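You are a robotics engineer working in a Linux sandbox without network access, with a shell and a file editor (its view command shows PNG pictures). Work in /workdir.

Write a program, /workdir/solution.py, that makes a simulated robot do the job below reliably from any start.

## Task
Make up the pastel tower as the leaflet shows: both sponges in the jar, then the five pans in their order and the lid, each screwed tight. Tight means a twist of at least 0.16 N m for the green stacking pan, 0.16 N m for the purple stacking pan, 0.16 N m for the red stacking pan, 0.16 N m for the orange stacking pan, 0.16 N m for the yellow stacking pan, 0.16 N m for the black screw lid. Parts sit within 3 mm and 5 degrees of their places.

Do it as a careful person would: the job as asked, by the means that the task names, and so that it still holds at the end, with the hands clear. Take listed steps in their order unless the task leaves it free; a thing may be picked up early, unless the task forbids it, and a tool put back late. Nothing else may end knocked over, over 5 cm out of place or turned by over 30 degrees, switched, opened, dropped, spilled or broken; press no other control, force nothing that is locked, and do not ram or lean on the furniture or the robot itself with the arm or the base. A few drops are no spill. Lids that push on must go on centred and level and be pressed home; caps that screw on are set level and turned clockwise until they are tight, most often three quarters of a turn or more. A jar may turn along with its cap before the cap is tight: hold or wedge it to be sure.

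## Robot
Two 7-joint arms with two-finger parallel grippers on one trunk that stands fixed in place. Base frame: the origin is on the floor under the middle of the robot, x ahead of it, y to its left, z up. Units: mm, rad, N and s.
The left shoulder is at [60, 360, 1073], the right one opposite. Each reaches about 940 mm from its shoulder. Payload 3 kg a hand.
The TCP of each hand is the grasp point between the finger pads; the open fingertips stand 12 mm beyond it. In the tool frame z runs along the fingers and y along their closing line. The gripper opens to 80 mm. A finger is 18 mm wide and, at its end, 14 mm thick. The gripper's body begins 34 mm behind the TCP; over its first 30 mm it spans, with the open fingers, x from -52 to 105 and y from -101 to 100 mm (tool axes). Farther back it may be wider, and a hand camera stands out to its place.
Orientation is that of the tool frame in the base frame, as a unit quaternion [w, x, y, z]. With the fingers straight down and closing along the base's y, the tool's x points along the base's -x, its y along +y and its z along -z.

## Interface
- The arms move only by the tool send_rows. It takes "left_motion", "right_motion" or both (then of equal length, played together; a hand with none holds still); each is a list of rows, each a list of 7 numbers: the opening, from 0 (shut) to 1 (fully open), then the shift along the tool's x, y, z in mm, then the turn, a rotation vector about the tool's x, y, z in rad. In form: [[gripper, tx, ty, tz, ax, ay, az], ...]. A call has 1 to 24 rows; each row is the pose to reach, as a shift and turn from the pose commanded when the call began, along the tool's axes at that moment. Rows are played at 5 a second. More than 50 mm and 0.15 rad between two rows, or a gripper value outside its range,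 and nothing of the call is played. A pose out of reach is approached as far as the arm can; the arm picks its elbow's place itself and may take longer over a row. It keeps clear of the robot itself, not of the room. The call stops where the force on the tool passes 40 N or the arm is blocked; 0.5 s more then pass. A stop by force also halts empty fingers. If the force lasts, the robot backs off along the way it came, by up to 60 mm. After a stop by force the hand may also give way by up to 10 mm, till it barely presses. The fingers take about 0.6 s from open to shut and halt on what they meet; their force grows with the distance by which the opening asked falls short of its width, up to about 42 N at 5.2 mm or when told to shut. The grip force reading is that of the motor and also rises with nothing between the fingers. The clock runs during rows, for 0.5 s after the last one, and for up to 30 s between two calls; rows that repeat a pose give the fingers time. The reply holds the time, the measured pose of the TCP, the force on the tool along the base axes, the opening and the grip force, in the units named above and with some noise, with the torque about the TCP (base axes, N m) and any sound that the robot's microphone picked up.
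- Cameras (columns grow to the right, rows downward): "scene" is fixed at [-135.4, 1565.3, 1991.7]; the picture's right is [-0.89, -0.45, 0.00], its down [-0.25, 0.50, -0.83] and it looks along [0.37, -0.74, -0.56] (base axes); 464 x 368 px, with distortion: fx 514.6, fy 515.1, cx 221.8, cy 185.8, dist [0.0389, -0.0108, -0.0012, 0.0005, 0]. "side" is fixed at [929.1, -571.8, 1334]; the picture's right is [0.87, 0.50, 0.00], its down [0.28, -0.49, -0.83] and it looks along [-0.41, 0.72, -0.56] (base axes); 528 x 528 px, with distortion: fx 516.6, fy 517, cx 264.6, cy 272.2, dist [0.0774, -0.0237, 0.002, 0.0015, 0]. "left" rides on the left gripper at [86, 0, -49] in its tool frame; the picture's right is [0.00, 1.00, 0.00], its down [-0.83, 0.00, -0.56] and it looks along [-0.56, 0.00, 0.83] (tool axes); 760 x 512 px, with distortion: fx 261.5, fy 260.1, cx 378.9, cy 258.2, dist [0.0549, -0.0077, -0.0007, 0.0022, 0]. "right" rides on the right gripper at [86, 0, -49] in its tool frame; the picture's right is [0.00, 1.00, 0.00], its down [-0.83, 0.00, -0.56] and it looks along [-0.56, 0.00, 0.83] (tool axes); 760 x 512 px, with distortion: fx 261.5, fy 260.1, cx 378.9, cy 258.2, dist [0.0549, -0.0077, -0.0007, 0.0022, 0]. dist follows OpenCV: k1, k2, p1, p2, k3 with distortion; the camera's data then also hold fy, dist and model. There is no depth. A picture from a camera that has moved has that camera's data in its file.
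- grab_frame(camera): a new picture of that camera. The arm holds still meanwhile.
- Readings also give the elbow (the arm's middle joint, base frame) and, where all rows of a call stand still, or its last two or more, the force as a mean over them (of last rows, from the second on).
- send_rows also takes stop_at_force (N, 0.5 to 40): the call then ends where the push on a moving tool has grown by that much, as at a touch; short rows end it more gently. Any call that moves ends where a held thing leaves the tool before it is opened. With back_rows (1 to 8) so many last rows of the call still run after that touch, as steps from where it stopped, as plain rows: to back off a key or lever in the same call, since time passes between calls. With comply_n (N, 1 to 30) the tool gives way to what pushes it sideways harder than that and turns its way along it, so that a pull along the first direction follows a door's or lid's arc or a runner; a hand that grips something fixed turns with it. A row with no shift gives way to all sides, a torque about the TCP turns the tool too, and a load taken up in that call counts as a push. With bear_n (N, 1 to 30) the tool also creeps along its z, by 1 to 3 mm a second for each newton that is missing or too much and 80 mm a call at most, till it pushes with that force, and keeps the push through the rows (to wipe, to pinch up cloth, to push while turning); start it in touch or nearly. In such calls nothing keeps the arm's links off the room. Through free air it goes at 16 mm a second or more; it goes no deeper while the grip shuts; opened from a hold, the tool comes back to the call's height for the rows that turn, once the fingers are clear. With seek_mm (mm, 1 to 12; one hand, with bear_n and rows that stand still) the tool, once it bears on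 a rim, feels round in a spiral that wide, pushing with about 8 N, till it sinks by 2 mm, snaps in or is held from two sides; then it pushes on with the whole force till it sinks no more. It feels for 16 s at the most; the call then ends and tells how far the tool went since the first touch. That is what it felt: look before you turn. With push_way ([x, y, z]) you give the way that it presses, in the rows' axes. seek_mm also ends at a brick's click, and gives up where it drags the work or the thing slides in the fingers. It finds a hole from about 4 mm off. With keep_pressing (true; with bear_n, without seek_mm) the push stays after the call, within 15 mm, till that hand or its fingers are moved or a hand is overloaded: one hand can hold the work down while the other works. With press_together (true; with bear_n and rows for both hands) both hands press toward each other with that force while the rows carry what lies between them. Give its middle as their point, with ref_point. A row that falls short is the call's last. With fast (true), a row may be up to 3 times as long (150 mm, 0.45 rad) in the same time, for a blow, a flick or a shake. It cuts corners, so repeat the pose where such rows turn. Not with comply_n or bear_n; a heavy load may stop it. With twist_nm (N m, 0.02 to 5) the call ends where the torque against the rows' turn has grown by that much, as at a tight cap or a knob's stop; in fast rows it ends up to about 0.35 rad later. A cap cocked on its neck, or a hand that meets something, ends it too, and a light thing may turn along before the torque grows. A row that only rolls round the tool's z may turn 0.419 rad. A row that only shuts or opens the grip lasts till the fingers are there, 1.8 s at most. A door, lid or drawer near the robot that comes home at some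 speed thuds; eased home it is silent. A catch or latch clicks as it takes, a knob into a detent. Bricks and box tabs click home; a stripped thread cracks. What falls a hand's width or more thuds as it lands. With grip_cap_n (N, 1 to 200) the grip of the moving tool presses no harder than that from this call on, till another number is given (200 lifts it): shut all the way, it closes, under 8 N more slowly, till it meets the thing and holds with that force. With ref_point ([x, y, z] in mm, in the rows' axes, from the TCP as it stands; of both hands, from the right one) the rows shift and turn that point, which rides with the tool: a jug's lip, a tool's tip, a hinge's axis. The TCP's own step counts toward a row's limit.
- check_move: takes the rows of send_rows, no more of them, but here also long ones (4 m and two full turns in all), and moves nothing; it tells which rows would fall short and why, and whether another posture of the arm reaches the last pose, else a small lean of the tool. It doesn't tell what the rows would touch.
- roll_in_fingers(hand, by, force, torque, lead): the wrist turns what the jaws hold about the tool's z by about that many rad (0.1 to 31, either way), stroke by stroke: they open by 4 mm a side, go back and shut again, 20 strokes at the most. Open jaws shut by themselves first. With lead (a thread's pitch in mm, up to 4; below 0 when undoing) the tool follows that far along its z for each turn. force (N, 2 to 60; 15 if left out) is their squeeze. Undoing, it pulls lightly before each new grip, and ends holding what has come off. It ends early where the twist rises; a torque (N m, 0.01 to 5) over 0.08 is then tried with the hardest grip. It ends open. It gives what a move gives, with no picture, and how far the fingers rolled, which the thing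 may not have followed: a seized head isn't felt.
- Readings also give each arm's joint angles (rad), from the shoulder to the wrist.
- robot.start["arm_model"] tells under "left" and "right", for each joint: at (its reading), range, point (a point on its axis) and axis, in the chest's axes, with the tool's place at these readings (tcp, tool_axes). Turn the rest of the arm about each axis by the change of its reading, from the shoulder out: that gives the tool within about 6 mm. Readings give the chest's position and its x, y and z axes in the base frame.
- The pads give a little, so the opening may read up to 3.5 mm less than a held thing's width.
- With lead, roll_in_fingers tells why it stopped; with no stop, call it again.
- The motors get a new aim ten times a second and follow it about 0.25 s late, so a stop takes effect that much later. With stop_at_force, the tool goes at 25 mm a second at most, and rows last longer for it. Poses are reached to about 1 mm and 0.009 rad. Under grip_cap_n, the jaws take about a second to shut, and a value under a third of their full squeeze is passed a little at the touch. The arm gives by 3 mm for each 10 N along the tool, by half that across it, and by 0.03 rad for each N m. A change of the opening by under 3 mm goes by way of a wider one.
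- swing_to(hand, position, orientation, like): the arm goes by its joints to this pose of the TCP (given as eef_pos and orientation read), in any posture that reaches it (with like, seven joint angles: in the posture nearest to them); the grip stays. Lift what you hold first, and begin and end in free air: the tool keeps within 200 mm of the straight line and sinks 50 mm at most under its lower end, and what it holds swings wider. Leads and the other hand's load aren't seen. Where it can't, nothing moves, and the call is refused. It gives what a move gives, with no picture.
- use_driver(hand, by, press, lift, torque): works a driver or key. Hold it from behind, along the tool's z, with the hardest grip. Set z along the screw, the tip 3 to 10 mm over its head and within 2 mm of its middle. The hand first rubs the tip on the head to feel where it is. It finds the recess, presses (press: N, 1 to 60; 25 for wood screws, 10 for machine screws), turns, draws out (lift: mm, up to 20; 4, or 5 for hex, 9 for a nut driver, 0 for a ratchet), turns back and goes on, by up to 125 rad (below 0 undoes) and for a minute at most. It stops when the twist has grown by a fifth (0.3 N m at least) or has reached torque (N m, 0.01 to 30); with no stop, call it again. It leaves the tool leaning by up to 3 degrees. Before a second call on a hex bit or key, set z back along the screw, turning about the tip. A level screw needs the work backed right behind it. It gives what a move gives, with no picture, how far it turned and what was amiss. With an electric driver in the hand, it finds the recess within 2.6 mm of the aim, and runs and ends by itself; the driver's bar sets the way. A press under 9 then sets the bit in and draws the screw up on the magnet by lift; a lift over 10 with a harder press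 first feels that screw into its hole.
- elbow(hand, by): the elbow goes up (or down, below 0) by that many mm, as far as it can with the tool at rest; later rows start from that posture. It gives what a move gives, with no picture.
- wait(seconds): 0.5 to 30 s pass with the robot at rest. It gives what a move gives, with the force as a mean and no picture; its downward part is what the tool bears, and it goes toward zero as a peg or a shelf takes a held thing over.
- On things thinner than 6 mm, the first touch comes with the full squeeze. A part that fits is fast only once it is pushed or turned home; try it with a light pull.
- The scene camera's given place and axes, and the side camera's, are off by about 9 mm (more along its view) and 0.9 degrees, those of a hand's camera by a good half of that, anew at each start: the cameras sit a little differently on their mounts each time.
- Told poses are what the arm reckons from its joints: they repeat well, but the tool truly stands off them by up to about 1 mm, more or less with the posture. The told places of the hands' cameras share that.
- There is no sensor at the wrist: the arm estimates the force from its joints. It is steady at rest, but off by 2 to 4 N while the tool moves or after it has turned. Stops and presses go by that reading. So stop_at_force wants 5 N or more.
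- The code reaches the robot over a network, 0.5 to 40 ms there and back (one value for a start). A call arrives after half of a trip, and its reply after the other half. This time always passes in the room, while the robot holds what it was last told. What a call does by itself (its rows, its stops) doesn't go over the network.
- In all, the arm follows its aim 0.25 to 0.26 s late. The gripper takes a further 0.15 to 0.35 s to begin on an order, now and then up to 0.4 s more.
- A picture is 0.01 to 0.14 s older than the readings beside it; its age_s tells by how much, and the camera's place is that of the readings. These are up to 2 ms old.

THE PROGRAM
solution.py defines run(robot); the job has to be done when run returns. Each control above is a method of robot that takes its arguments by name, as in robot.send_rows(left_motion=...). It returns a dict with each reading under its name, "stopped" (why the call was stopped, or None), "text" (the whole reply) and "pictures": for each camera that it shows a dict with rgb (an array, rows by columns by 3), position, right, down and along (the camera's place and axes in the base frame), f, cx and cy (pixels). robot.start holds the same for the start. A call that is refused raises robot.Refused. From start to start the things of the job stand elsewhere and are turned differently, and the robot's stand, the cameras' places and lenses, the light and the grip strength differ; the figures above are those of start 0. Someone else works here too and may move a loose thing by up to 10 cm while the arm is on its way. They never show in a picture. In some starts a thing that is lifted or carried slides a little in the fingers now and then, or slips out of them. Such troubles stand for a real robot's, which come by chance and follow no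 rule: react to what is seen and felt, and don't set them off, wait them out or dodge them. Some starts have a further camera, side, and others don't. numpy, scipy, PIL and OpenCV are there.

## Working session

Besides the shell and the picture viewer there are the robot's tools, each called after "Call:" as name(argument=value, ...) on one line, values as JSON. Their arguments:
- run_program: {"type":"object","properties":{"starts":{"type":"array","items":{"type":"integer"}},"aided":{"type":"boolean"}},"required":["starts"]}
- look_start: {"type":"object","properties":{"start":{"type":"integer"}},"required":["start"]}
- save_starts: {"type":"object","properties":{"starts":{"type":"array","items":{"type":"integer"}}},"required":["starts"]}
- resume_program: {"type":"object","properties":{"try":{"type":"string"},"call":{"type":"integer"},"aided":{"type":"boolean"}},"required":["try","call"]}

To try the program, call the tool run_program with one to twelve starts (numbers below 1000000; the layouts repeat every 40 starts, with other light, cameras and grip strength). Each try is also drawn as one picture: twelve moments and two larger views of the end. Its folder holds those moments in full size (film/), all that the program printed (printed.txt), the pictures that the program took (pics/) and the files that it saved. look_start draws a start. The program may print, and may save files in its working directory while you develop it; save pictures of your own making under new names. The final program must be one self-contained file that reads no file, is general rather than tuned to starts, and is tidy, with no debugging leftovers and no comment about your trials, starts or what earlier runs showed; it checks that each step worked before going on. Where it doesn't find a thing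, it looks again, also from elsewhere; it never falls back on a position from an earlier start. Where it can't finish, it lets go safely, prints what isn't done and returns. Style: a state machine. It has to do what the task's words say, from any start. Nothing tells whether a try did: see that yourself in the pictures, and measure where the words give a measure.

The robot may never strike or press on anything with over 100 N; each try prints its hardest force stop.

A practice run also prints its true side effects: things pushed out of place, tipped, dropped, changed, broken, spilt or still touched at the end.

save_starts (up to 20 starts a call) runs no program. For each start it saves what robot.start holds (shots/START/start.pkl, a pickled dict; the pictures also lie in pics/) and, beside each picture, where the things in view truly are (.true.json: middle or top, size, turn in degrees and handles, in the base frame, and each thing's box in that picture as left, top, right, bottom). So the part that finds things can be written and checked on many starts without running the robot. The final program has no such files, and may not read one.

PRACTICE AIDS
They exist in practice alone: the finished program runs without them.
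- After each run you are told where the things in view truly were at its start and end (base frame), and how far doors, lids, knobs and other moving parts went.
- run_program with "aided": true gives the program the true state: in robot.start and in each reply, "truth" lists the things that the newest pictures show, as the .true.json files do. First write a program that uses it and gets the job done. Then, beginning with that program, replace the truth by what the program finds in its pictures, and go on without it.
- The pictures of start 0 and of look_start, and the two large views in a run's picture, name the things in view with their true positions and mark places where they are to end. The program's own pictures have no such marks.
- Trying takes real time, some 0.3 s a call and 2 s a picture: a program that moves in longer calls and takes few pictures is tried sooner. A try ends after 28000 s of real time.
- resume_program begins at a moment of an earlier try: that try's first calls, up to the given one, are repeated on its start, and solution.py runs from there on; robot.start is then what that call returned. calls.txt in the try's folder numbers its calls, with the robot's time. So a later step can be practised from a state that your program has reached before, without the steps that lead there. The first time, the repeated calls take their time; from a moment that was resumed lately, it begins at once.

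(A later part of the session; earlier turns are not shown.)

View /tmp/ends2.png

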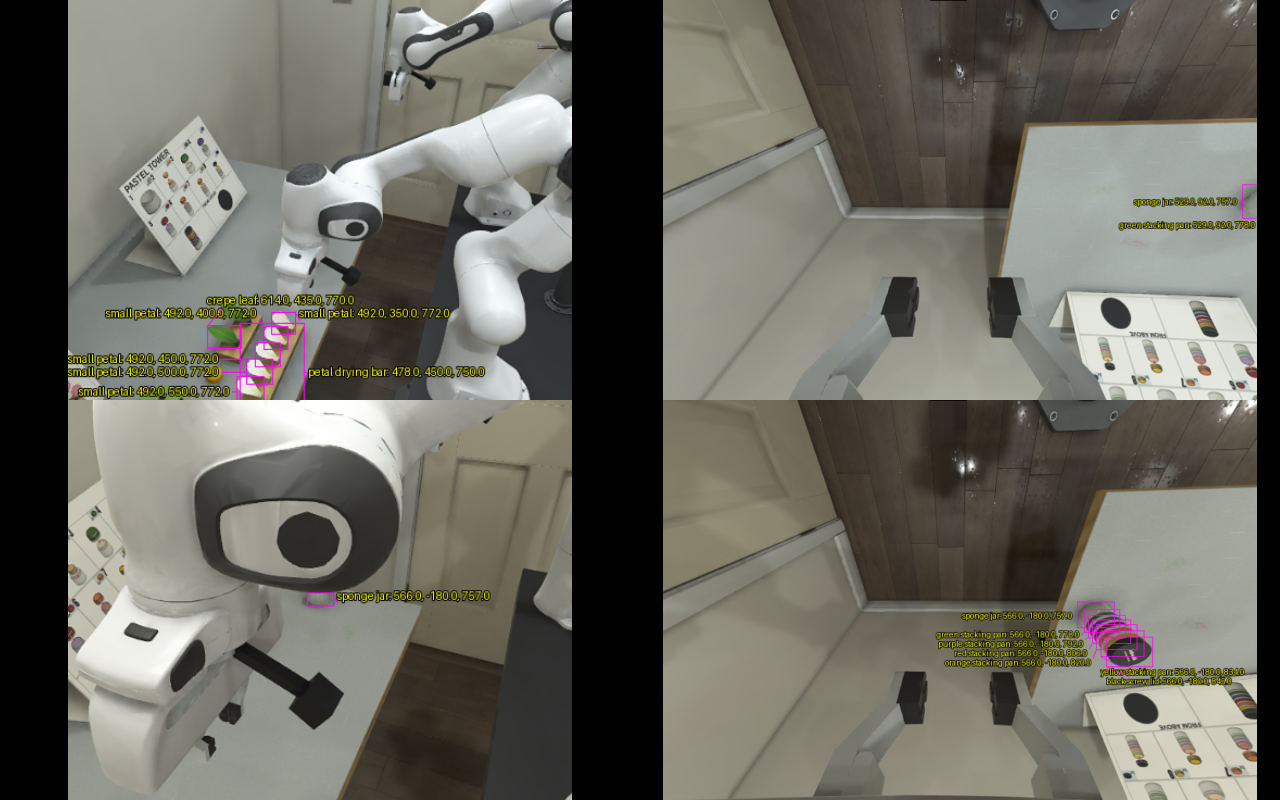

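```bash
cd /workdir; sed -n 470,940p solution.py
```

```text
        self.play([[0, 0, z, 0, 0, 0] for z in np.linspace(0, distance, 9)[1:]] + [[0, 0, distance, 0, 0, 0]],
                  **options)

    def feel_down(self, z, force=6.0, step=1.5, hold=0):
        """Sinks towards a height. Tells whether the tool met something on the way."""
        way = self.axes.T @ [0, 0, z - self.position[2]]
        count = int(np.clip(np.ceil(np.linalg.norm(way) / step), 1, 20))
        shares = [*np.arange(1, count + 1) / count, *[1.0] * hold]
        return bool(self.send([[*way * share, 0, 0, 0] for share in shares], stop_at_force=force))

    def sink(self, depth, shares):
        """Rows that bear down, and draw the tool in by as much as the load bends the arm out."""
        inward = (self.shoulder - self.position)[:2] / gap(self.shoulder, self.position)
        way = self.axes.T @ (depth * at(0.2 * inward, -1))
        self.play([[*way * share, 0, 0, 0] for share in shares])

    def press(self, force, unloaded, limit=24.0):
        """Bears down with a force, but no deeper than a limit. Gives how deep the tool was sent."""
        depth = 0.0
        for _ in range(5):
            step = np.clip(min(0.4 * (force - self.push + unloaded), limit - depth), -4.0, 9.0)
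            if abs(step) < 0.6:
                break
            self.sink(step, (0.4, 0.8, 1, 1, 1, 1, 1))
            depth += step
        return depth

    def twist(self, angle, pitch=0.0):
        """Turns clockwise about the fingers' axis and sinks by the pitch for each turn."""
        for part in np.full(int(np.ceil(angle / 2.8)), angle / np.ceil(angle / 2.8)):
            angles = np.linspace(0, part, int(np.ceil(part / 0.135)) + 1)[1:]
            self.play([[0, 0, pitch * a / (2 * np.pi), 0, 0, a] for a in angles])

    def grip(self, opening, force=200.0):
        self.opening = opening
        self.play([[0] * 6] * 2, grip_cap_n=force)

    def look(self):
        picture = self.robot.grab_frame(camera=self.name)["pictures"][self.name]
        return View(picture, self.camera, self.position, self.axes, self.width)


def hand_points(opening):
    """Points on the underside of the hand in its own axes: the fingers, and all the rest."""
    fingers = [(x, side * (opening / 2 + y), z) for x in (-9, 0, 9) for side in (-1, 1)
               for y, z in ((0, TIP), (14, TIP), (16, -8), (26, -34))]
    slabs = (([-30, -101], [30, 101], 20.2, -34), ([-52, -28], [-38, 28], 14, -34),
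             ([49, -21], [105, 21], 14, -34), ([-52, -28], [-38, 28], 14, -90),
             ([91, -21], [105, 21], 14, -70), ([-55, -55], [55, 55], 55, -130))
    body = [lifted(grid(low, high, step).reshape(-1, 2), z) for low, high, step, z in slabs]
    return np.array(fingers, float), np.concatenate(body)


# ---------------------------------------------------------------- the table and what is on it

class Lie(Enum):
    UPRIGHT = "on its foot"
    INVERTED = "upside down"
    FLAT = "on one face or the other"
    ASKEW = "leaning, on its edge or perched on the tower"


@dataclass(eq=False)
class Part:
    """A thing of the job: a loose part, or the tower, whose kind is that of its top."""
    kind: Kind
    place: np.ndarray
    foot_z: float = TABLE_Z  # the height of what it rests on
    lie: Lie = Lie.UPRIGHT
    axis: tuple = (0.0, 0.0, 1.0)
    raised: float = 0.0      # by how much its middle is higher than if it lay flat

    @property
    def perched(self):
        return self.lie is Lie.ASKEW and self.foot_z > TABLE_Z

    @property
    def top(self):
        return at(self.place, self.foot_z + self.kind.height + 2 * self.raised)

    def distance(self, points, swell=0.0):
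        """Signed distance of points from the upright cylinder that the part fills."""
        out, above = gap(points, self.place) - self.kind.radius - swell, points[..., 2] - self.top[2]
        return np.hypot(np.maximum(out, 0), np.maximum(above, 0)) + np.minimum(np.maximum(out, above), 0)


class Table:
    """Where the table is bare, and how far any point is from the other things that stand on it."""
    STEP = 4.0
    LEVELS = 76
    CLUTTER_HEIGHT = 66.0
    BOARD_SLOPE = 2.6

    def __init__(self, views, parts):
        self.views = views
        places = grid(*AREA, self.STEP)
        shades = []
        for view in views:
            (lightness, _), (tint, seen) = (view.sample(image, lifted(places, TABLE_Z + 1))
                                            for image in view.shades[:2])
            shades.append(np.ma.array(np.dstack([lightness, tint]), mask=np.dstack([~seen] * 3)))
        shade = np.ma.median(np.ma.stack(shades), axis=0).filled(1.0)
        lightness, colourful = shade[..., 0], np.linalg.norm(shade[..., 1:], axis=-1)
        near_part = np.min([gap(places, part.place) - part.kind.radius - 0.7 * part.kind.height
                            for part in parts], 0)
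        edges = ndimage.gaussian_gradient_magnitude(lightness, 0.8) > 0.045
        plain = (lightness + 2 * colourful < 0.3) & (lightness > -0.55) & (colourful < 0.065) & ~edges
        regions, _ = ndimage.label(ndimage.binary_opening(plain | (near_part < 2), iterations=2))
        bare = regions == np.argmax(np.bincount(regions[near_part < 30])[1:]) + 1
        specks, count = ndimage.label(~bare)
        bare |= np.isin(specks, np.flatnonzero(np.bincount(specks.ravel(), minlength=count) < 45))
        self.margin = ndimage.distance_transform_edt(np.pad(bare, 1), self.STEP)[1:-1, 1:-1]

        front, right = (np.argmax(bare.sum(axis) > 15) + 4 for axis in (1, 0))
        things = ~bare
        things[:front], things[:, :right] = False, False
        things = ndimage.binary_opening(things, iterations=2)
        pale = ndimage.binary_opening(things & (colourful < 0.08) & (lightness > 0.05), iterations=3)
        boards = np.zeros(pale.shape, np.uint8)
        for outline in cv2.findContours(np.uint8(pale), cv2.RETR_EXTERNAL, cv2.CHAIN_APPROX_SIMPLE)[0]:
            if cv2.contourArea(outline) > 400:
                cv2.fillConvexPoly(boards, cv2.convexHull(outline), 1)
        boards = np.maximum.accumulate(ndimage.binary_dilation(boards, iterations=6), axis=0) & things
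        heights = np.where(boards, np.cumsum(boards, axis=0) * self.STEP * self.BOARD_SLOPE,
                           things * self.CLUTTER_HEIGHT)
        solid = np.arange(self.LEVELS) * self.STEP < heights[..., None]
        self.room = (ndimage.distance_transform_edt(~solid, self.STEP)
                     - ndimage.distance_transform_edt(solid, self.STEP)).astype(np.float32)

    def look_up(self, values, points):
        cells = (points - at(AREA[0], TABLE_Z)[:values.ndim]) / self.STEP
        return ndimage.map_coordinates(values, np.moveaxis(cells, -1, 0), order=1, mode="nearest")

    def bare_around(self, places):
        """The radius of bare table, parts aside, round each place."""
        return self.look_up(self.margin, places)

    def distance(self, points):
        return self.look_up(self.room, points)


def gather(views, kind, z, low=AREA[0], high=AREA[1], spread=22.0):
    """Sightings of a kind in several views, grouped by place, the surest group first."""
    groups = []
    for sighting in (s for view in views for s in view.search(kind, low, high, z)):
        group = next((g for g in groups if gap(g[0].top, sighting.top) < spread), None)
        if group is None:
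            groups.append([sighting])
        elif group[-1].view is not sighting.view:
            group.append(sighting)
    return sorted(groups, key=lambda group: -sum(s.support ** 4 for s in group))


def middle_of(group):
    weights = [np.linalg.norm(s.top - s.view.eye) ** -4.0 for s in group]
    return np.average([s.top[:2] for s in group], 0, weights)


def shows_colour(kind, points, rays, middles, axes):
    """For each pose of a part, whether each line of sight meets it where it has its own colour."""
    offsets = points - middles[:, None]
    along, slope = np.einsum("pnk,pk->pn", offsets, axes), axes @ rays.T
    a, b = 1 - slope ** 2, np.einsum("pnk,nk->pn", offsets, rays) - along * slope
    c = np.einsum("pnk,pnk->pn", offsets, offsets) - along ** 2

    def within(radius, level):
        way = (level - kind.height / 2 - along) / slope
        return c + way * (2 * b + way * a) < radius ** 2

    with np.errstate(all="ignore"):
        wall = kind.height / 2 + along - slope * (b + np.sqrt(b * b - a * (c - kind.radius ** 2))) / a
        if kind not in PANS:
            faces = within(kind.radius, 0) | within(kind.radius, kind.height)
            return faces | (wall > 0) & (wall < kind.height)
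        shoulder = kind.height - NECK
        behind_neck = within(NECK_RADIUS, shoulder) | within(NECK_RADIUS, kind.height)
        top = within(PASTEL_RADIUS, kind.height) | within(kind.radius, shoulder) & ~behind_neck
        face = np.where(slope < 0, top, within(NECK_RADIUS, 0) & within(NECK_RADIUS, NECK))
        return face | (wall > NECK) & (wall < shoulder)


def fit_pose(views, kind, guess, tower):
    """Finds how a part lies near a guessed middle, by the patch of its colour in each view.

    Gives the overlap of the patches with those that the pose would show, the middle and the axis.
    """
    points, rays, colours = [], [], []
    for view in views:
        across = np.linalg.svd((guess - view.eye)[None])[2][1:]
        plane = grid([-42] * 2, [42] * 2, 3.5).reshape(-1, 2)
        plane = guess + plane[gap(plane, [0, 0]) < kind.radius + 14] @ across
        ray = (plane - view.eye) / np.linalg.norm(plane - view.eye, axis=1, keepdims=True)
        colour, seen = (values[0] for values in view.sample(view.patch(kind), plane[None]))
        seen &= tower.distance(plane - np.arange(25, 180, 6.0)[:, None, None] * ray).min(0) > 1
        points, rays, colours = [*points, plane[seen]], [*rays, ray[seen]], [*colours, colour[seen]]
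    points, rays, colours = (np.concatenate(values, dtype=np.float32) for values in (points, rays, colours))
    chance = np.random.default_rng(0)
    poses = np.tile([[*guess, 0, 0, 1], [*guess, 0, 0, -1]], (12, 1))
    for spread in np.geomspace(1.0, 0.04, 14):
        young = np.repeat(poses, 9, axis=0)
        young += spread * chance.normal(size=young.shape) * [8, 8, 8, 0.8, 0.8, 0.8]
        young[::9, 3:] *= -1
        poses = np.vstack([poses, young], dtype=np.float32)
        poses[:, 3:] /= np.linalg.norm(poses[:, 3:], axis=1, keepdims=True)
        shown = shows_colour(kind, points, rays, poses[:, :3], poses[:, 3:])
        shared = shown @ colours
        overlaps = shared / np.maximum(shown.sum(1) + colours.sum() - shared, 100)
        poses = poses[np.argsort(-overlaps)[:24]]
    return overlaps.max(), *poses[0].astype(float).reshape(2, 3)


def colour_shares(views, kind, points):
    """For a grid of points, the share of the views that show a kind's colour round each."""
    colours, seen = np.array([view.sample(view.patch(kind), points) for view in views]).swapaxes(0, 1)
    return ndimage.uniform_filter((colours * seen).sum(0) / np.maximum(seen.sum(0), 2), 5)


def find_fallen(views, kind, table, tower):
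    """The parts of a kind, however they lie on the table or on the tower, the surest first.

    Colours that other things had from the outset do not count, nor does a sponge that is in the jar.
    """
    places = grid(*AREA, 6.0)
    on_tower = gap(places, tower.place) < 24
    middles = np.dstack([places, np.where(on_tower, tower.top[2] + 6, TABLE_Z + 14)])
    from_outset = ndimage.maximum_filter(colour_shares(table.views, kind, middles), 3)
    shares = colour_shares(views, kind, middles) - from_outset * (table.bare_around(places) < 4)
    fits = []
    for _ in range(4):
        peak = np.unravel_index(np.argmax(shares), shares.shape)
        if shares[peak] < 0.2:
            break
        shares[(gap(places, places[peak]) < 40) & (on_tower == on_tower[peak])] = 0
        overlap, middle, axis = fit_pose(views, kind, middles[peak], tower)
        spot = middle[None, None]
        new = table.bare_around(spot[..., :2]) > 4 or colour_shares(table.views, kind, spot) < 0.5
        if new and overlap > 0.6:
            fits.append((overlap, middle, axis))
    parts = []
    for _, middle, axis in sorted(fits, key=lambda fit: -fit[0]):
        aside = gap(middle, tower.place)
        perched = (9 if kind is SPONGE else 0) <= aside < 29 and middle[2] > tower.top[2] - 3
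        on_table = aside > 25 and TABLE_Z - 5 < middle[2] < TABLE_Z + 55
        if (perched or on_table) and all(gap(middle, part.place) > 25 for part in parts):
            foot_z = tower.top[2] - 2 if perched else TABLE_Z
            raised = middle[2] - foot_z - kind.height / 2
            if perched or raised > (4 if abs(axis[2]) < 0.97 else 8):
                parts.append(Part(kind, middle[:2], foot_z, Lie.ASKEW, tuple(axis), raised))
            else:
                parts.append(Part(kind, middle[:2], lie=Lie.FLAT))
    return parts


# ---------------------------------------------------------------- the job

@dataclass
class Grasp:
    """A way to take a part, and the room that the arm has there."""
    arm: Arm
    part: Part
    yaw: float
    tilt: float
    room: float = 0.0

    @property
    def opening(self):
        return 2 * self.part.kind.radius + (14 if self.part.lie is Lie.UPRIGHT else 24)

    @property
    def tip_depth(self):
        """How far the lowest corner of the fingertips is under the TCP."""
        return TIP * np.cos(self.tilt) + 9 * abs(np.sin(self.tilt))

    @property
    def height(self):
        """Of the TCP over the part's foot."""
        spare = 3.0 if self.tilt or self.part.perched else {SPONGE: 7.0, JAR: 10.0}.get(self.part.kind, 3.0)
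        return max(spare + self.tip_depth, self.part.kind.height / 2 + self.part.raised + 4)

    @property
    def levelling_tilt(self):
        """The tool's tilt at which the part, once taken, is as near to level as the hand can bring it."""
        ahead, _, up = self.part.axis @ turn([0, 0, self.yaw])
        return np.clip(self.tilt - np.arctan2(ahead * np.sign(up), abs(up)), -0.3, 0.62)

    @property
    def awkwardness(self):
        """How far the fingers are from closing on the part's wall, and how much of its lean they leave."""
        axis = self.part.axis @ turn([0, 0, self.yaw])
        levelled = turn([0, self.levelling_tilt - self.tilt, 0]) @ axis
        return 5 * max(abs(axis[1]) - 0.12, 0) + abs(levelled[0])

    @property
    def position(self):
        return at(self.part.place, self.part.foot_z + self.height)


@dataclass
class Load:
    """A part in the hand."""
    part: Part
    height: float         # of the TCP over the part's foot
    tilt: float = 0.0     # of the tool, for setting it down
    askew: bool = False   # whether it may sit in the fingers in any way
    edge: float = np.nan  # where its edge was seen when it was taken
    misses: int = 0       # how often it has met the tower and been lifted off again


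class Job:
    """The state machine. Each state does one step, checks it and names the next state."""

    ORDER = (SPONGE, SPONGE, *PANS, LID)
    # Poses for looking over the table, for the left hand: x, y, z, yaw, tilt and opening.
    LOOKOUTS = ((520, 240, 1090, 0.0, 0.35, 0), (640, 200, 1090, 0.5, 0.5, 80),
                (540, 20, 1060, -0.5, 0.3, 80), (500, 330, 1040, -0.2, 0.25, 80))
    LOOKOUT_SHIFTS = ((0, 0), (0, 0), (-50, 70), (-30, -50))  # taken in turn, setback by setback
    PARTS_AREA = (np.array([330.0, -520.0]), np.array([980.0, 520.0]))
    SWING_Z = TABLE_Z + 190
    MEETING = np.array([520.0, 0.0, TABLE_Z + 240])
    MAX_STATES = 260
    MAX_SETBACKS = 16

    def __init__(self, robot):
        self.arms = [Arm(robot, name) for name in ("left", "right")]
        self.arm = None         # the arm at work; the other one is parked
        self.table = None
        self.stack = []         # the jar and the parts on it
        self.loose = []
        self.done = 0           # how many parts of ORDER are in place, and tight if they screw on
        self.tower_sited = False
        self.grasp = None
        self.load = None
        self.setbacks = 0
        self.retakes = Counter()      # how often each kind was put down because it did not sit true
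        self.tightenings = Counter()  # how often the tightening of each kind was begun

    def run(self):
        state = self.survey
        for _ in range(self.MAX_STATES):
            try:
                state = state()
            except Setback as setback:
                print(f"Setback in {state.__name__}: {setback}")
                self.setbacks += 1
                state = self.recover if self.setbacks < self.MAX_SETBACKS else None
            if state is None:
                break
        self.finish()

    @property
    def tower(self):
        return self.stack[-1]

    @property
    def top_is_loose(self):
        return len(self.stack) > max(self.done - 1, 1)

    @property
    def still_wanted(self):
        return self.ORDER[self.done + self.top_is_loose:]

    # -------- planning

    def room_at(self, points, but=(), berth=0.0):
        """The least distance of each set of points from the things on the table."""
        distance = self.table.distance(points)
        for part in (part for part in [self.tower, *self.loose] if part not in but):
            distance = np.minimum(distance, part.distance(points, berth * (part is self.tower)))
        return distance.min(-1)

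    def hand_room(self, positions, yaw, tilt, opening, but=(), berth=0.0, load=None):
        """The room round the hand, and round what it carries, at each of some positions."""
        fingers, body = (points @ attitude(yaw, tilt).T for points in hand_points(opening))
        points = np.concatenate([fingers, body] if load is None else [fingers, body, load])
        positions = np.asarray(positions)
        return np.minimum(self.room_at(positions[..., None, :] + points, but, berth),
                          positions[..., 2] + body[:, 2].min() - TABLE_Z)

    def grasp_room(self, grasp, but=()):
        pose, but = (grasp.position, grasp.yaw, grasp.tilt), (grasp.part, *but)
        forearm_room = self.room_at(grasp.arm.forearm(*pose), but) - 65
        return min(self.hand_room(*pose, grasp.opening, but), forearm_room)

    def plan_grasp(self, part, but=()):
        """The grasp with room enough that is the most upright and the handiest for screwing."""
        ranked = []
        for arm in (arm for arm in self.arms if arm.side * part.place[1] > -220):
            handy = max(self.seat_yaws(arm)[0], 0.0) if part.kind in (*PANS, LID) else 0.0
            for yaw in np.arange(*arm.yaw_range(part.place), 0.15):
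                for tilt in (0.0,) if part.perched else (0.0, -0.2, 0.2, 0.4, 0.52, 0.62):
                    grasp = Grasp(arm, part, yaw, tilt)
                    spare = arm.spare_reach(grasp.position, yaw, tilt)
                    if spare > 5:
                        grasp.room = self.grasp_room(grasp, but)
                        ranked.append((min(grasp.room, 14) + 0.1 * min(spare, 30) - 0.6 * abs(yaw - handy)
                                       - (13 + 10 * abs(tilt) if tilt else 0) - 20 * grasp.awkwardness
                                       + 0.01 * min(arm.side * part.place[1], 0), grasp))
        if not ranked:
            raise Setback(f"the {part.kind.name} is out of reach")
        return max(ranked, key=lambda pair: pair[0])[1]

    def seat_yaws(self, arm):
        """The yaws over the tower from which the wrist can screw on by half a turn."""
        least, most = arm.yaw_range(self.tower.place)
        return least + 3.2, most

    def site_fitness(self, places):
        """By how much each place is fit for the tower: both hands can turn freely over it."""
        foot = lifted(places, TABLE_Z)[..., None, :]
        return np.min([self.table.distance(foot + lifted(115 * ring(16), 78)).min(-1),
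                       self.table.bare_around(places) - 50,
                       *[arm.spare_reach(lifted(places, TABLE_Z + 45)) - 15 for arm in self.arms],
                       *[0.3 * (gap(places, arm.shoulder) - 500) for arm in self.arms],
                       190 - np.abs(places[..., 1]),
                       *[gap(places, part.place) - part.kind.radius - 40 for part in self.loose]], 0)

    def plan_site(self):
        """The fit place that is farthest from the parts that are taken once the tower is tall."""
        places = np.vstack([self.tower.place, grid(*AREA, 10.0).reshape(-1, 2)])
        late = [gap(places, part.place) for part in self.loose if part.kind is not SPONGE]
        apart = np.min([np.full(len(places), 150.0), *late], 0)
        fitness = self.site_fitness(places)
        merit = apart + 5 * np.minimum(fitness - 8, 0) + np.minimum(fitness, 25)
        merit += 0.1 * np.minimum(self.table.bare_around(places), 130) - 0.03 * gap(places, places[0])
        merit[0] += 12
        return places[np.argmax(merit)]

    def plan_spot(self):
        """Where to put the held part down so that it can be taken with an upright hand."""
        arm, part = self.arm, self.load.part
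        places = grid(*AREA, 15.0).reshape(-1, 2)
        places = places[(self.table.bare_around(places) > 50) & (arm.side * places[:, 1] > -120)
                        & (arm.spare_reach(lifted(places, TABLE_Z + 15)) > 25)]
        positions = lifted(places, TABLE_Z + self.load.height)
        room = self.hand_room(positions, arm.yaw, self.load.tilt, arm.width + 14, (part,))
        apart = np.min([gap(places, other.place) - (60 if other is self.tower else 0)
                        for other in [self.tower, *self.loose] if other is not part], 0)
        merit = 3 * np.minimum(room, 12) + np.minimum(apart, 95) - 0.05 * gap(places, arm.position)
        merit += 0.5 * np.minimum(self.table.bare_around(places), 90)
        merit -= 100 * (arm.spare_reach(positions, arm.yaw, self.load.tilt) < 10)
        return places[np.argmax(merit)]

    # -------- moving about

    def use(self, arm):
        """Parks the other arm, if it is out, and takes this one."""
        if self.arm not in (None, arm):
            self.park(self.arm)
        self.arm = arm

    def swing(self, arm, position, yaw=0.0, tilt=0.0):
        """Rises to where a swing is clear of all that stands on the table, and swings."""
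        if arm.position[2] < self.SWING_Z - 3:
            arm.move(at(arm.position, self.SWING_Z))
        arm.swing(at(position, max(position[2], self.SWING_Z)), yaw, tilt)

    def park(self, arm):
        self.swing(arm, np.array([400.0, 450.0 * arm.side, 1030.0]))

    def go_over(self, position, yaw, tilt=0.0, opening=FULL_OPENING):
        """Takes the empty hand to a pose, over all that stands on the table."""
        arm, way = self.arm, []
        if abs(yaw - arm.yaw) > 1.7 or arm.position[2] > self.SWING_Z + 50:
            self.swing(arm, position, yaw, tilt)
        elif gap(arm.position, position) > 12 or abs(yaw - arm.yaw) + abs(tilt - arm.tilt) > 0.2:
            high = max(self.tower.top[2] + 32, TABLE_Z + 95) + 25 * max(abs(tilt), abs(arm.tilt))
            if arm.position[2] < high - 3:
                arm.move(at(arm.position, high))
            way = [(at(position, high), yaw, tilt)] * 2 if position[2] < high else []
        arm.opening = opening
        arm.follow([*way, (position, yaw, tilt)], hold=2)
```

```bash
cd /workdir; sed -n 940,1404p solution.py
```

```text
        arm.follow([*way, (position, yaw, tilt)], hold=2)

    def carry(self, position, yaw):
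        """Carries the held part to a position, no higher than the things on the way call for."""
        arm, load = self.arm, self.load
        start, end = np.array([[*arm.position[:2], arm.yaw, arm.tilt], [*position[:2], yaw, load.tilt]])
        way = np.linspace(start, end, 2 + int(max(gap(start, end) / 20, np.abs(end - start)[2:].max() / 0.2)))
        underside = lifted(load.part.kind.radius * ring(12), -load.height)
        heights = np.arange(max(arm.position[2], TABLE_Z + load.height + 25), TABLE_Z + 260, 6.0)
        needed = []
        for pose in way:
            room = self.hand_room([at(pose, z) for z in heights], *pose[2:], arm.width, (load.part,), 15.0,
                                  underside)
            needed.append(heights[np.argmax(room >= min(9.0, room.max() - 1))])
        cruise = np.maximum.accumulate(np.append(needed[1:], needed[-1]).clip(needed[0]))
        poses = [(at(pose, z), *pose[2:]) for pose, z in zip(way, cruise)]
        last = poses[-1:] * int(position[2] < cruise[-1]) + [(position, yaw, load.tilt)]
        arm.follow(poses[:1] * 2 + poses[1:] + last, step=30.0, hold=2)
        self.check_hold()

    def check_hold(self):
        kind, width = self.load.part.kind, self.arm.width
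        if width < LEAST_HOLD or abs(width - 2 * kind.radius + 1) > 4 and not self.load.askew:
            raise Setback(f"the {kind.name} is not rightly in the hand")

    def let_go(self):
        self.load = None
        self.arm.grip(min(self.arm.width + 12, FULL_OPENING))
        self.arm.rise(45)

    # -------- looking about

    def lookouts(self, arm):
        """Pictures of the table from above."""
        self.use(arm)
        views, shift = [], self.LOOKOUT_SHIFTS[self.setbacks % len(self.LOOKOUT_SHIFTS)]
        for *place, z, yaw, tilt, opening in self.LOOKOUTS:
            pose = at(np.add(place, shift) * [1, arm.side], z), arm.side * yaw, tilt
            if not views:
                self.swing(arm, *pose)
            arm.opening = opening
            arm.move(*pose, hold=3)
            views.append(arm.look())
        return views

    def groups_of(self, views, kind, spread=22.0):
        """The sightings of each part of a kind that stands on the table."""
        count = 1 if kind is JAR else self.still_wanted.count(kind)
        groups = gather(views, kind, TABLE_Z + kind.height, *self.PARTS_AREA, spread) if count else []
        if self.table:
            groups = [group for group in groups if self.table.bare_around(middle_of(group)[None])[0] > 4
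                      and gap(middle_of(group), self.tower.place) > 35]
        return groups[:count]

    def locate(self, view, part):
        """Corrects a part's place from a near view, also if it has been moved. Tells if it was seen."""
        sighting = view.measure(part.kind, part.top, 7.0)
        if sighting.support < (0.4 if part.kind is LID else 0.5):
            others = [other for other in [self.tower, *self.loose] if other is not part]
            found = view.search(part.kind, part.place - 125, part.place + 125, part.top[2])
            sighting = next((s for s in found if all(gap(s.top, other.place) > 25 for other in others)), None)
        if sighting:
            part.place = sighting.top[:2]
        return sighting is not None

    def locate_neighbours(self, view, but):
        for part in self.loose:
            if part is not but and part.lie is Lie.UPRIGHT and gap(part.place, self.arm.position) < 200:
                self.locate(view, part)

    def held_edge(self, view):
        """Where the held part's edge on the camera's side seems to be; NaN if it is not seen."""
        arm, kind = self.arm, self.load.part.kind
        sighting = view.measure(kind, arm.position + [0, 0, kind.height - self.load.height], 4.0)
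        edge = (sighting.top - arm.position) @ arm.axes[:, 0] + sighting.swell
        return edge if sighting.support > 0.3 else np.nan

    def sits_as_taken(self, view):
        """Whether the held part has not slid; one that never shows in the fingers is trusted in the end."""
        slide = abs(self.held_edge(view) - self.load.edge)
        return self.retakes[self.load.part.kind] > 2 if np.isnan(slide) else slide < 2.0

    def centre_on_tower(self, yaw, opening):
        """Finds the tower's top exactly from above it, with the empty hand."""
        for _ in range(3):
            before = self.tower.place
            self.go_over(self.tower.top + [0, 0, 56], yaw, opening=opening)
            if not self.locate(self.arm.look(), self.tower):
                break
            if gap(self.tower.place, before) < 12:
                return
        raise Setback("the tower is not where it was")

    # -------- states

    def survey(self):
        """Finds the parts, the table and the rough mounts of the cameras."""
        self.park(self.arms[1])
        self.arm, views = None, []
        for arm in self.arms:
            own = self.lookouts(arm)
            samples = [view.sample(view.rgb, lifted(grid([560, -220], [800, 220], 8.0), TABLE_Z))
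                       for view in own]
            arm.camera.table_colour = np.median(np.vstack([rgb[seen] for rgb, seen in samples]), 0)
            arm.camera.calibrate([group for kind in KINDS for group in self.groups_of(own, kind, 40.0)])
            views += own
        parts = [Part(kind, middle_of(group)) for kind in KINDS for group in self.groups_of(views, kind)]
        if not parts or parts[0].kind is not JAR:
            raise Setback("the jar is not to be seen")
        self.stack, self.loose, self.table = parts[:1], parts[1:], Table(views, parts)
        return self.calibrate

    def calibrate(self):
        """Looks at a pan from close by and from three sides, to learn each camera's mount exactly."""
        for arm in (arm for arm in self.arms[::-1] if not arm.camera.exact):
            self.use(arm)
            target = max([part for part in self.loose if part.kind in PANS] or [self.tower],
                         key=lambda part: min(self.table.bare_around(part.place[None])[0], 130)
                         + 2 * min(arm.spare_reach(part.top) - 30, 0)
                         + min(arm.side * part.place[1] + 60, 0))
            beyond_reach = max(15 - arm.spare_reach(target.top), 0)
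            place = target.place + np.sign(arm.shoulder[:2] - target.place) * beyond_reach
            views = []
            for swing, height in ((-1.5, 62), (0.0, 100), (1.5, 62)):
                self.go_over(at(place, target.top[2] + height), arm.bearing(place) + swing)
                views.append(arm.look())
            groups = []
            for part in [self.tower, *self.loose]:
                near = [view for view in views if np.linalg.norm(part.top - view.eye) < 330]
                found = gather(near, part.kind, part.top[2], part.place - 110, part.place + 110, 15.0)
                groups += [[s for s in group if s.support > 0.85] for group in found[:1]]
            if not any(len(group) == 3 for group in groups) and self.setbacks < 3:
                raise Setback("no part was seen from all three sides")
            arm.camera.calibrate(groups)
            arm.camera.exact = True
            for group in (group for group in groups if group and group[0].kind is target.kind):
                self.locate(group[-1].view, target)
        return self.choose

    def choose(self):
        """Decides what is to be taken next."""
        if self.top_is_loose:
            return self.tighten
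        if not self.still_wanted:
            return None
        fallen = [part for part in self.loose if part.lie is not Lie.UPRIGHT]
        far = [part for part in self.loose if not self.done
               and max(arm.spare_reach(at(part.place, TABLE_Z + 15)) for arm in self.arms) < 5]
        if fallen or far:
            return self.go_for([max(fallen or far, key=lambda part: part.top[2])])
        if not self.tower_sited or self.site_fitness(self.tower.place[None])[0] < -12:
            self.tower_sited = gap(self.plan_site(), self.tower.place) < 1
            if not self.tower_sited:
                return self.go_for([self.tower])
        wanted = self.still_wanted[0]
        parts = [part for part in self.loose if part.kind is wanted]
        if wanted is SPONGE and len(parts) < self.still_wanted.count(SPONGE):
            return self.count_sponges
        if not parts:
            raise Setback(f"the {wanted.name} is not to be seen")
        return self.go_for(parts)

    def go_for(self, parts):
        """Plans the best grasp on one of some parts, or on the tower if that leaves no room for it."""
        self.grasp = max(map(self.plan_grasp, parts), key=lambda grasp: grasp.room - 10 * abs(grasp.tilt))
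        part, room = self.grasp.part, self.grasp.room
        hemmed_in = room < 4 and not part.perched and room < self.plan_grasp(part, (self.tower,)).room - 1
        if hemmed_in and gap(self.plan_site(), self.tower.place) > 1:
            self.grasp = self.plan_grasp(self.tower)
        return self.feel_face if self.grasp.part.lie is Lie.FLAT else self.pick

    def feel_face(self):
        """Feels with shut fingers which face of a fallen part is up: the underside is hollow."""
        grasp, part = self.grasp, self.grasp.part
        self.use(grasp.arm)
        arm, level = self.arm, part.top + [0, 0, grasp.tip_depth]
        self.go_over(level + [0, 0, 45], grasp.yaw, grasp.tilt, 0.0)
        arm.settle(level + [0, 0, 16], grasp.yaw)
        touched = arm.feel_down(TABLE_Z + grasp.tip_depth - 2)
        excess = arm.position[2] - level[2]
        arm.rise(45)
        if not touched or excess < 3 - part.kind.height:
            raise Setback(f"the {part.kind.name} is not where it was")
        if excess > 3:
            part.lie, part.raised = Lie.ASKEW, excess
        else:
            part.lie = Lie.INVERTED if excess < -3 and part.kind is not SPONGE else Lie.UPRIGHT
        return self.choose

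    def pick(self):
        """Looks at the part from just above, takes it and notes how it sits in the fingers."""
        grasp, part = self.grasp, self.grasp.part
        self.use(grasp.arm)
        arm, planned_place = self.arm, part.place
        self.go_over(grasp.position + [0, 0, 48], grasp.yaw, grasp.tilt)
        view = arm.look()
        if part.lie is Lie.UPRIGHT and not self.locate(view, part):
            raise Setback(f"the {part.kind.name} is not where it was")
        self.locate_neighbours(view, part)
        if gap(part.place, planned_place) > 7 or self.grasp_room(grasp) < min(grasp.room - 4, 4):
            return self.choose
        arm.opening = grasp.opening
        arm.settle(at(part.place, part.top[2] + TIP + 8), grasp.yaw)
        if arm.feel_down(grasp.position[2], force=10.0, step=4.0, hold=2):
            raise Setback(f"the fingers met something beside the {part.kind.name}")
        foot_z = TABLE_Z if part is self.tower else part.foot_z
        self.load = Load(part, arm.position[2] - foot_z, grasp.levelling_tilt, part.lie is Lie.ASKEW)
        arm.grip(0.0, 10.0 if part.kind is SPONGE else 200.0)
        self.check_hold()
        if part.perched:
            return self.lift_off
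        if part is self.tower or part.lie is Lie.ASKEW or grasp.tilt:
            return self.put_down
        if part.lie is Lie.INVERTED:
            return self.turn_over
        self.load.edge = self.held_edge(arm.look())
        return self.bring

    def lift_off(self):
        """Lifts a part that has fallen on the tower, and sees whether the tower stays behind."""
        self.arm.move(self.arm.position + [0, 0, 52], step=15.0, hold=2)
        self.check_hold()
        stays = self.locate(self.arm.look(), self.tower) or self.load.part.kind is SPONGE
        return self.put_down if stays else self.lower_tower

    def put_down(self):
        """Sets the held part, or the tower, on a free place of the table."""
        arm, part = self.arm, self.load.part
        z = TABLE_Z + self.load.height
        above, below = (50, 25) if self.load.askew else (25, 3)
        for _ in range(3):
            place = self.plan_site() if part is self.tower else self.plan_spot()
            self.carry(at(place, z + above), np.clip(arm.yaw, *arm.yaw_range(place)))
            room = self.hand_room(at(place, z), arm.yaw, arm.tilt, arm.width + 12, (part,))
            self.locate_neighbours(arm.look(), part)
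            if self.hand_room(at(place, z), arm.yaw, arm.tilt, arm.width + 12, (part,)) > min(room - 4, 3):
                break
        arm.feel_down(z - below)
        part.place = arm.position[:2]
        self.tower_sited |= part is self.tower
        self.let_go()
        return self.search if any(other.lie is Lie.ASKEW for other in self.loose) else self.choose

    def turn_over(self):
        """Passes a part that is upside down to the other hand, which takes it by its other face."""
        giver, part = self.arm, self.load.part
        taker = self.arms[giver is self.arms[0]]
        height = Grasp(taker, part, 0.0, 0.0).height
        apart = np.array([0.0, 70.0 * giver.side, 0.0])
        self.swing(giver, self.MEETING + apart, giver.side * np.pi / 2, np.pi / 2)
        self.check_hold()
        taker.grip(FULL_OPENING)
        taker.swing(self.MEETING - apart, taker.side * np.pi / 2, np.pi / 2, taker.side * np.pi / 2)
        try:
            giver.advance(70.0)
            meeting = giver.position + giver.axes[:, 2] * (self.load.height + height - part.kind.height)
            way = taker.axes.T @ (meeting - taker.position)
            taker.play([[*way[:2], way[2] * min(share, 1), 0, 0, 0] for share in np.arange(14) / 11],
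                       stop_at_force=12.0)
            taker.grip(0.0, 25.0)
            if abs(taker.width - 2 * part.kind.radius) < 5:
                giver.grip(FULL_OPENING)
                taker.grip(0.0)
                self.arm, self.load, part.lie = taker, Load(part, height), Lie.FLAT
        finally:
            idle = giver if self.arm is taker else taker
            idle.grip(FULL_OPENING)
            idle.advance(-100.0)
            self.park(idle)
            self.swing(self.arm, self.MEETING + [0, 100 * self.arm.side, 0])
        return self.put_down

    def bring(self):
        """Carries the part over the tower and lines it up with the tower's top."""
        arm, tower, load = self.arm, self.tower, self.load
        kind, before = load.part.kind, tower.place
        yaw = np.clip(arm.yaw, *(arm.yaw_range(tower.place) if kind is SPONGE else self.seat_yaws(arm)))
        self.carry(at(tower.place, tower.top[2] + load.height + 52), yaw)
        view = arm.look()
        if not self.locate(view, tower):
            if load.misses and kind is not SPONGE:
                return self.lower_tower
            raise Setback("the tower is not where it was")
        if not self.sits_as_taken(view):
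            print(f"The {kind.name} does not sit true in the fingers; it is taken afresh.")
            self.retakes[kind] += 1
            return self.put_down
        if load.misses > 4:
            load.part.lie = Lie.FLAT
            return self.put_down
        if gap(tower.place, before) > 8:
            return self.bring if self.site_fitness(tower.place[None])[0] >= -12 else self.put_down
        aside = 1.5 * ring(3)[load.misses % 3] * (load.misses > 1)
        arm.settle(at(tower.place + aside, tower.top[2] + load.height + 4), yaw)
        return self.drop_sponge if kind is SPONGE else self.seat

    def drop_sponge(self):
        """Lowers the sponge into the jar's mouth and lets it go there."""
        if self.arm.feel_down(self.tower.top[2] + TIP + 2, force=7.0, hold=1):
            return self.try_again()
        self.loose.remove(self.load.part)
        self.let_go()
        return self.count_sponges

    def try_again(self):
        self.load.misses += 1
        self.arm.rise(15)
        return self.bring

    def count_sponges(self):
        """Feels with shut fingers how high the jar is filled.

        A sponge that stands out of the jar is taken out, from another side each time; one that lies
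        askew in it is patted down.
        """
        arm = self.arm
        self.centre_on_tower(np.clip(arm.yaw, *arm.yaw_range(self.tower.place)), 0.0)
        arm.move(self.tower.top + [0, 0, TIP + 32])
        if arm.feel_down(self.tower.top[2] + TIP + 5, step=2.5, hold=1):
            arm.rise(30)
            axis = (*ring(5)[self.setbacks % 5], 0.01)
            self.loose.append(Part(SPONGE, self.tower.place, self.tower.top[2] - 2, Lie.ASKEW, axis))
            return self.choose
        for aside, force in [((0, 0), 6.0), *((3.5 * way, 14.0) for way in ring(4))]:
            arm.settle(self.tower.top + at(aside, TIP + 10))
            touched = arm.feel_down(TABLE_Z + JAR_FLOOR + SPONGE.height + TIP - 5, force)
            fill = touched * (arm.position[2] - TIP - TABLE_Z - JAR_FLOOR) / SPONGE.height
            flat = abs(fill - round(fill)) < 0.22 and fill < 2.5
            arm.move(at(arm.position, self.tower.top[2] + TIP + 10), step=20.0)
            if flat:
                break
        arm.rise(30)
        if not flat or round(fill) <= self.done:
            raise Setback("the sponge does not lie flat in the jar")
        self.done = round(fill)
        return self.choose

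    def seat(self):
        """Sets the part on the neck, checks by its height that it does not ride on the rim,
        and runs it down its thread as far as the wrist turns."""
        arm = self.arm
        expected = self.tower.top[2] - NECK + THREAD_PITCH + self.load.height
        unloaded = arm.push
        if not arm.feel_down(expected - 8) or arm.position[2] > expected + 1.8:
            return self.try_again()
        self.hand_over_to_tower()
        arm.press(SEAT_PRESS, unloaded)
        arm.twist(arm.yaw - arm.yaw_range(self.tower.place)[0], THREAD_PITCH)
        arm.sink(-0.3 * SEAT_PRESS, (0.5, 1))
        self.let_go()
        return self.tighten

    def lower_tower(self):
        """Sets down a tower that came up with the held part, whose thread had caught after all."""
        arm = self.arm
        touched = arm.feel_down(self.tower.top[2] - NECK + self.load.height - 8, step=3.0)
        if not touched:
            raise Setback("the tower is not where it was")
        self.hand_over_to_tower()
        self.let_go()
        return self.tighten

    def hand_over_to_tower(self):
        part, self.load = self.load.part, None
        self.loose.remove(part)
        self.stack.append(Part(part.kind, self.arm.position[:2], self.tower.top[2] - NECK))

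    def take_back_top(self, why):
        """Counts the tower's top as a part that has fallen there, to be lifted off and seated anew."""
        part = self.stack.pop()
        self.tower.place = part.place
        raise Setback(f"the {part.kind.name} {why}")

    def drive(self):
        """Presses on the tower's top with the fingertips and turns it by a full stroke of the wrist.

        Gives the top's heights on the way, over the height that it has when all is screwed home.
        """
        arm, tower = self.arm, self.tower
        least, most = arm.yaw_range(tower.place)
        self.centre_on_tower(most - 0.05, DRIVE_OPENING)
        arm.settle(tower.top + [0, 0, TIP + 9])
        unloaded = np.clip(arm.push, -2.0, 1.0)
        if not arm.feel_down(tower.top[2] + TIP - 5):
            raise Setback("the fingertips did not meet the tower")
        depth = first_depth = arm.press(DRIVE_PRESS, unloaded)
        heights = [arm.position[2]]
        for _ in range(6):
            depth += arm.press(DRIVE_PRESS, unloaded, first_depth + heights[0] - heights[-1] - depth)
            arm.twist((most - least - 0.1) / 6)
            heights.append(arm.position[2])
        arm.sink(-depth - 2, (0.3, 0.6, 0.9, 1, 1))
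        arm.rise(25)
        return np.array(heights) - TIP - tower.top[2]

    def tighten(self):
        """Turns the top on until it sinks no more and the whole tower turns along.

        The press makes the table hold the jar, so the twist that then passes through each joint
        is the table's holding torque. A loose joint anywhere shows as sinking; under the lid the
        tower has to stand a whole stroke without any.
        """
        kind = self.tower.kind
        self.tightenings[kind] += 1
        if self.tightenings[kind] % 4 == 0:
            self.take_back_top("cannot be tightened as it sits")
        for _ in range(4):
            heights = self.drive()
            still = heights[3] - heights[-1] < 0.5 and (kind is not LID or np.ptp(heights) < 0.9)
            if still:
                break
        if heights[-1] > 2.0:
            self.take_back_top("has not caught its thread")
        if not still:
            raise Setback(f"the {kind.name} is not tight yet")
        self.centre_on_tower(self.arm.yaw, DRIVE_OPENING)
        self.done += 1
        return self.choose

    def recover(self):
        """Frees the hand, and then looks for everything again."""
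        arm = self.arm
        if self.table is None:
            return self.survey
        if arm.opening == 0 and arm.width > LEAST_HOLD and not self.load:
            self.let_go()
        arm.move(arm.position + [0, 0, 10], hold=8)
        if self.load and arm.width > LEAST_HOLD:
            self.load.askew = True
            self.put_down()
        self.load = None
        return self.search

    def search(self):
        """Looks over the table with both hands for the tower and for all that is left, however it lies."""
        arms = sorted(self.arms, key=lambda arm: arm is not self.arm)
        views = [view for arm in arms for view in self.lookouts(arm)]
        towers = gather(views, self.tower.kind, self.tower.top[2], *self.PARTS_AREA)
        if towers and len(towers[0]) > 1:
            self.tower.place = middle_of(towers[0])
        doubtful = [part.kind for part in self.loose
                    if part.lie is not Lie.UPRIGHT or self.grasp and part is self.grasp.part]
        self.loose = []
        for kind, count in Counter(self.still_wanted).items():
            lie = Lie.FLAT if kind in doubtful else Lie.UPRIGHT
            level = [Part(kind, middle_of(group), lie=lie) for group in self.groups_of(views, kind)]
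            sure = kind not in doubtful and len(level) == count
            fallen = [] if sure else find_fallen(views, kind, self.table, self.tower)
            level = [part for part in level if all(gap(part.place, other.place) > 30 for other in fallen)]
            self.loose += (fallen + level)[:count]
        return self.calibrate

    def finish(self):
        """Leaves the hands empty and clear, and says what is left undone."""
        for step in (self.recover, lambda: self.park(self.arm)) if self.arm else ():
            try:
                step()
            except Setback as setback:
                print(f"The hand could not be withdrawn: {setback}")
        left = [kind.name for kind in self.ORDER[self.done:]]
        print(f"Not done: {', '.join(left)}." if left else "The tower is made up.")


def run(robot):
    Job(robot).run()
```

```bash
cd /workdir; md5sum solution.py runs/024_start56/solution.py; cp solution.py solution_final_024.py; ls runs/024_start56/pics/*.png | tail -3; cat build.sh; cat dev/joints.py; ls dev; python - <<'E'
from PIL import Image
import glob
fs=sorted(glob.glob('runs/024_start56/pics/*.png'))[-1:]+['runs/024_start56/film/'+sorted(__import__('os').listdir('runs/024_start56/film'))[-2]]
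W=Image.new('RGB',(1400,520))
W.paste(Image.open(fs[0]),(0,0)); W.paste(Image.open(fs[1]),(770,0))
W.save('/tmp/m56.png')
E
```

```text
96b6277a81ef900ccdeec93dac62694b  solution.py
96b6277a81ef900ccdeec93dac62694b  runs/024_start56/solution.py
runs/024_start56/pics/427_right.png
runs/024_start56/pics/448_right.png
runs/024_start56/pics/466_right.png
#!/bin/bash
# ./build.sh final | dev [extra.py]
cd /workdir
cat src/a_head.py src/b_vision.py src/c_arm.py src/d_room.py src/e_job.py > /tmp/final.py
if [ "$1" = final ]; then cp /tmp/final.py solution.py; else
{ cat /tmp/final.py; echo "_SAVE=${SAVE:-False}"; echo "_STATES='survey calibrate choose feel_face lift_off pick put_down bring drop_sponge count_sponges seat lower_tower tighten recover search turn_over inspect finish'.split()"; echo "def _pre(job): pass"; cat dev/harness.py; [ -n "$2" ] && cat $2; } > solution.py; fi
python -m py_compile solution.py && wc -l solution.py
import pickle,glob,sys,numpy as np
N=['sponge jar','green stacking pan','purple stacking pan','red stacking pan','orange stacking pan','yellow stacking pan','black screw lid']
w=lambda a:(a+180)%360-180
for d in sys.argv[1:]:
    fs=sorted(glob.glob(d+'/0*.pkl')); seq=[]
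    for f in fs:
        t=pickle.load(open(f,'rb'))['truth'] or []
        seq.append((f.split('/')[-1],{x['name']:x for x in t}))
    print(d)
    for lo,hi in zip(N,N[1:]):
        r0=None; out=[]
        for f,T in seq:
            if lo in T and hi in T and np.hypot(*np.subtract(T[lo]['centre'],T[hi]['centre'])[:2])<8:
                rel=T[hi]['yaw']-T[lo]['yaw']; dz=T[hi]['centre'][2]-T[lo]['centre'][2]
                if dz>40: r0=rel; out=[]
                elif r0 is not None: out.append(f'{w(rel-r0):.0f}')
        print('  ',hi[:6],' '.join(out))
arm.py
around.sh
c1.py
e1.py
e2.py
e3.py
e4.py
e5.py
e6.py
e7.py
e8.py
e9.py
fall.py
fall2.py
fall3.py
fallpic.py
fallpic2.py
geo.py
harness.py
inhand.py
joints.py
landed.py
lay.py
lib.py
mont.py
o1.py
show.py
strokes.py
sub.py
t1.py
t2.py
t3.py
t4.py
t5.py
vt.py
x1.py
x2.py
x_drop.py
x_odd.py
```

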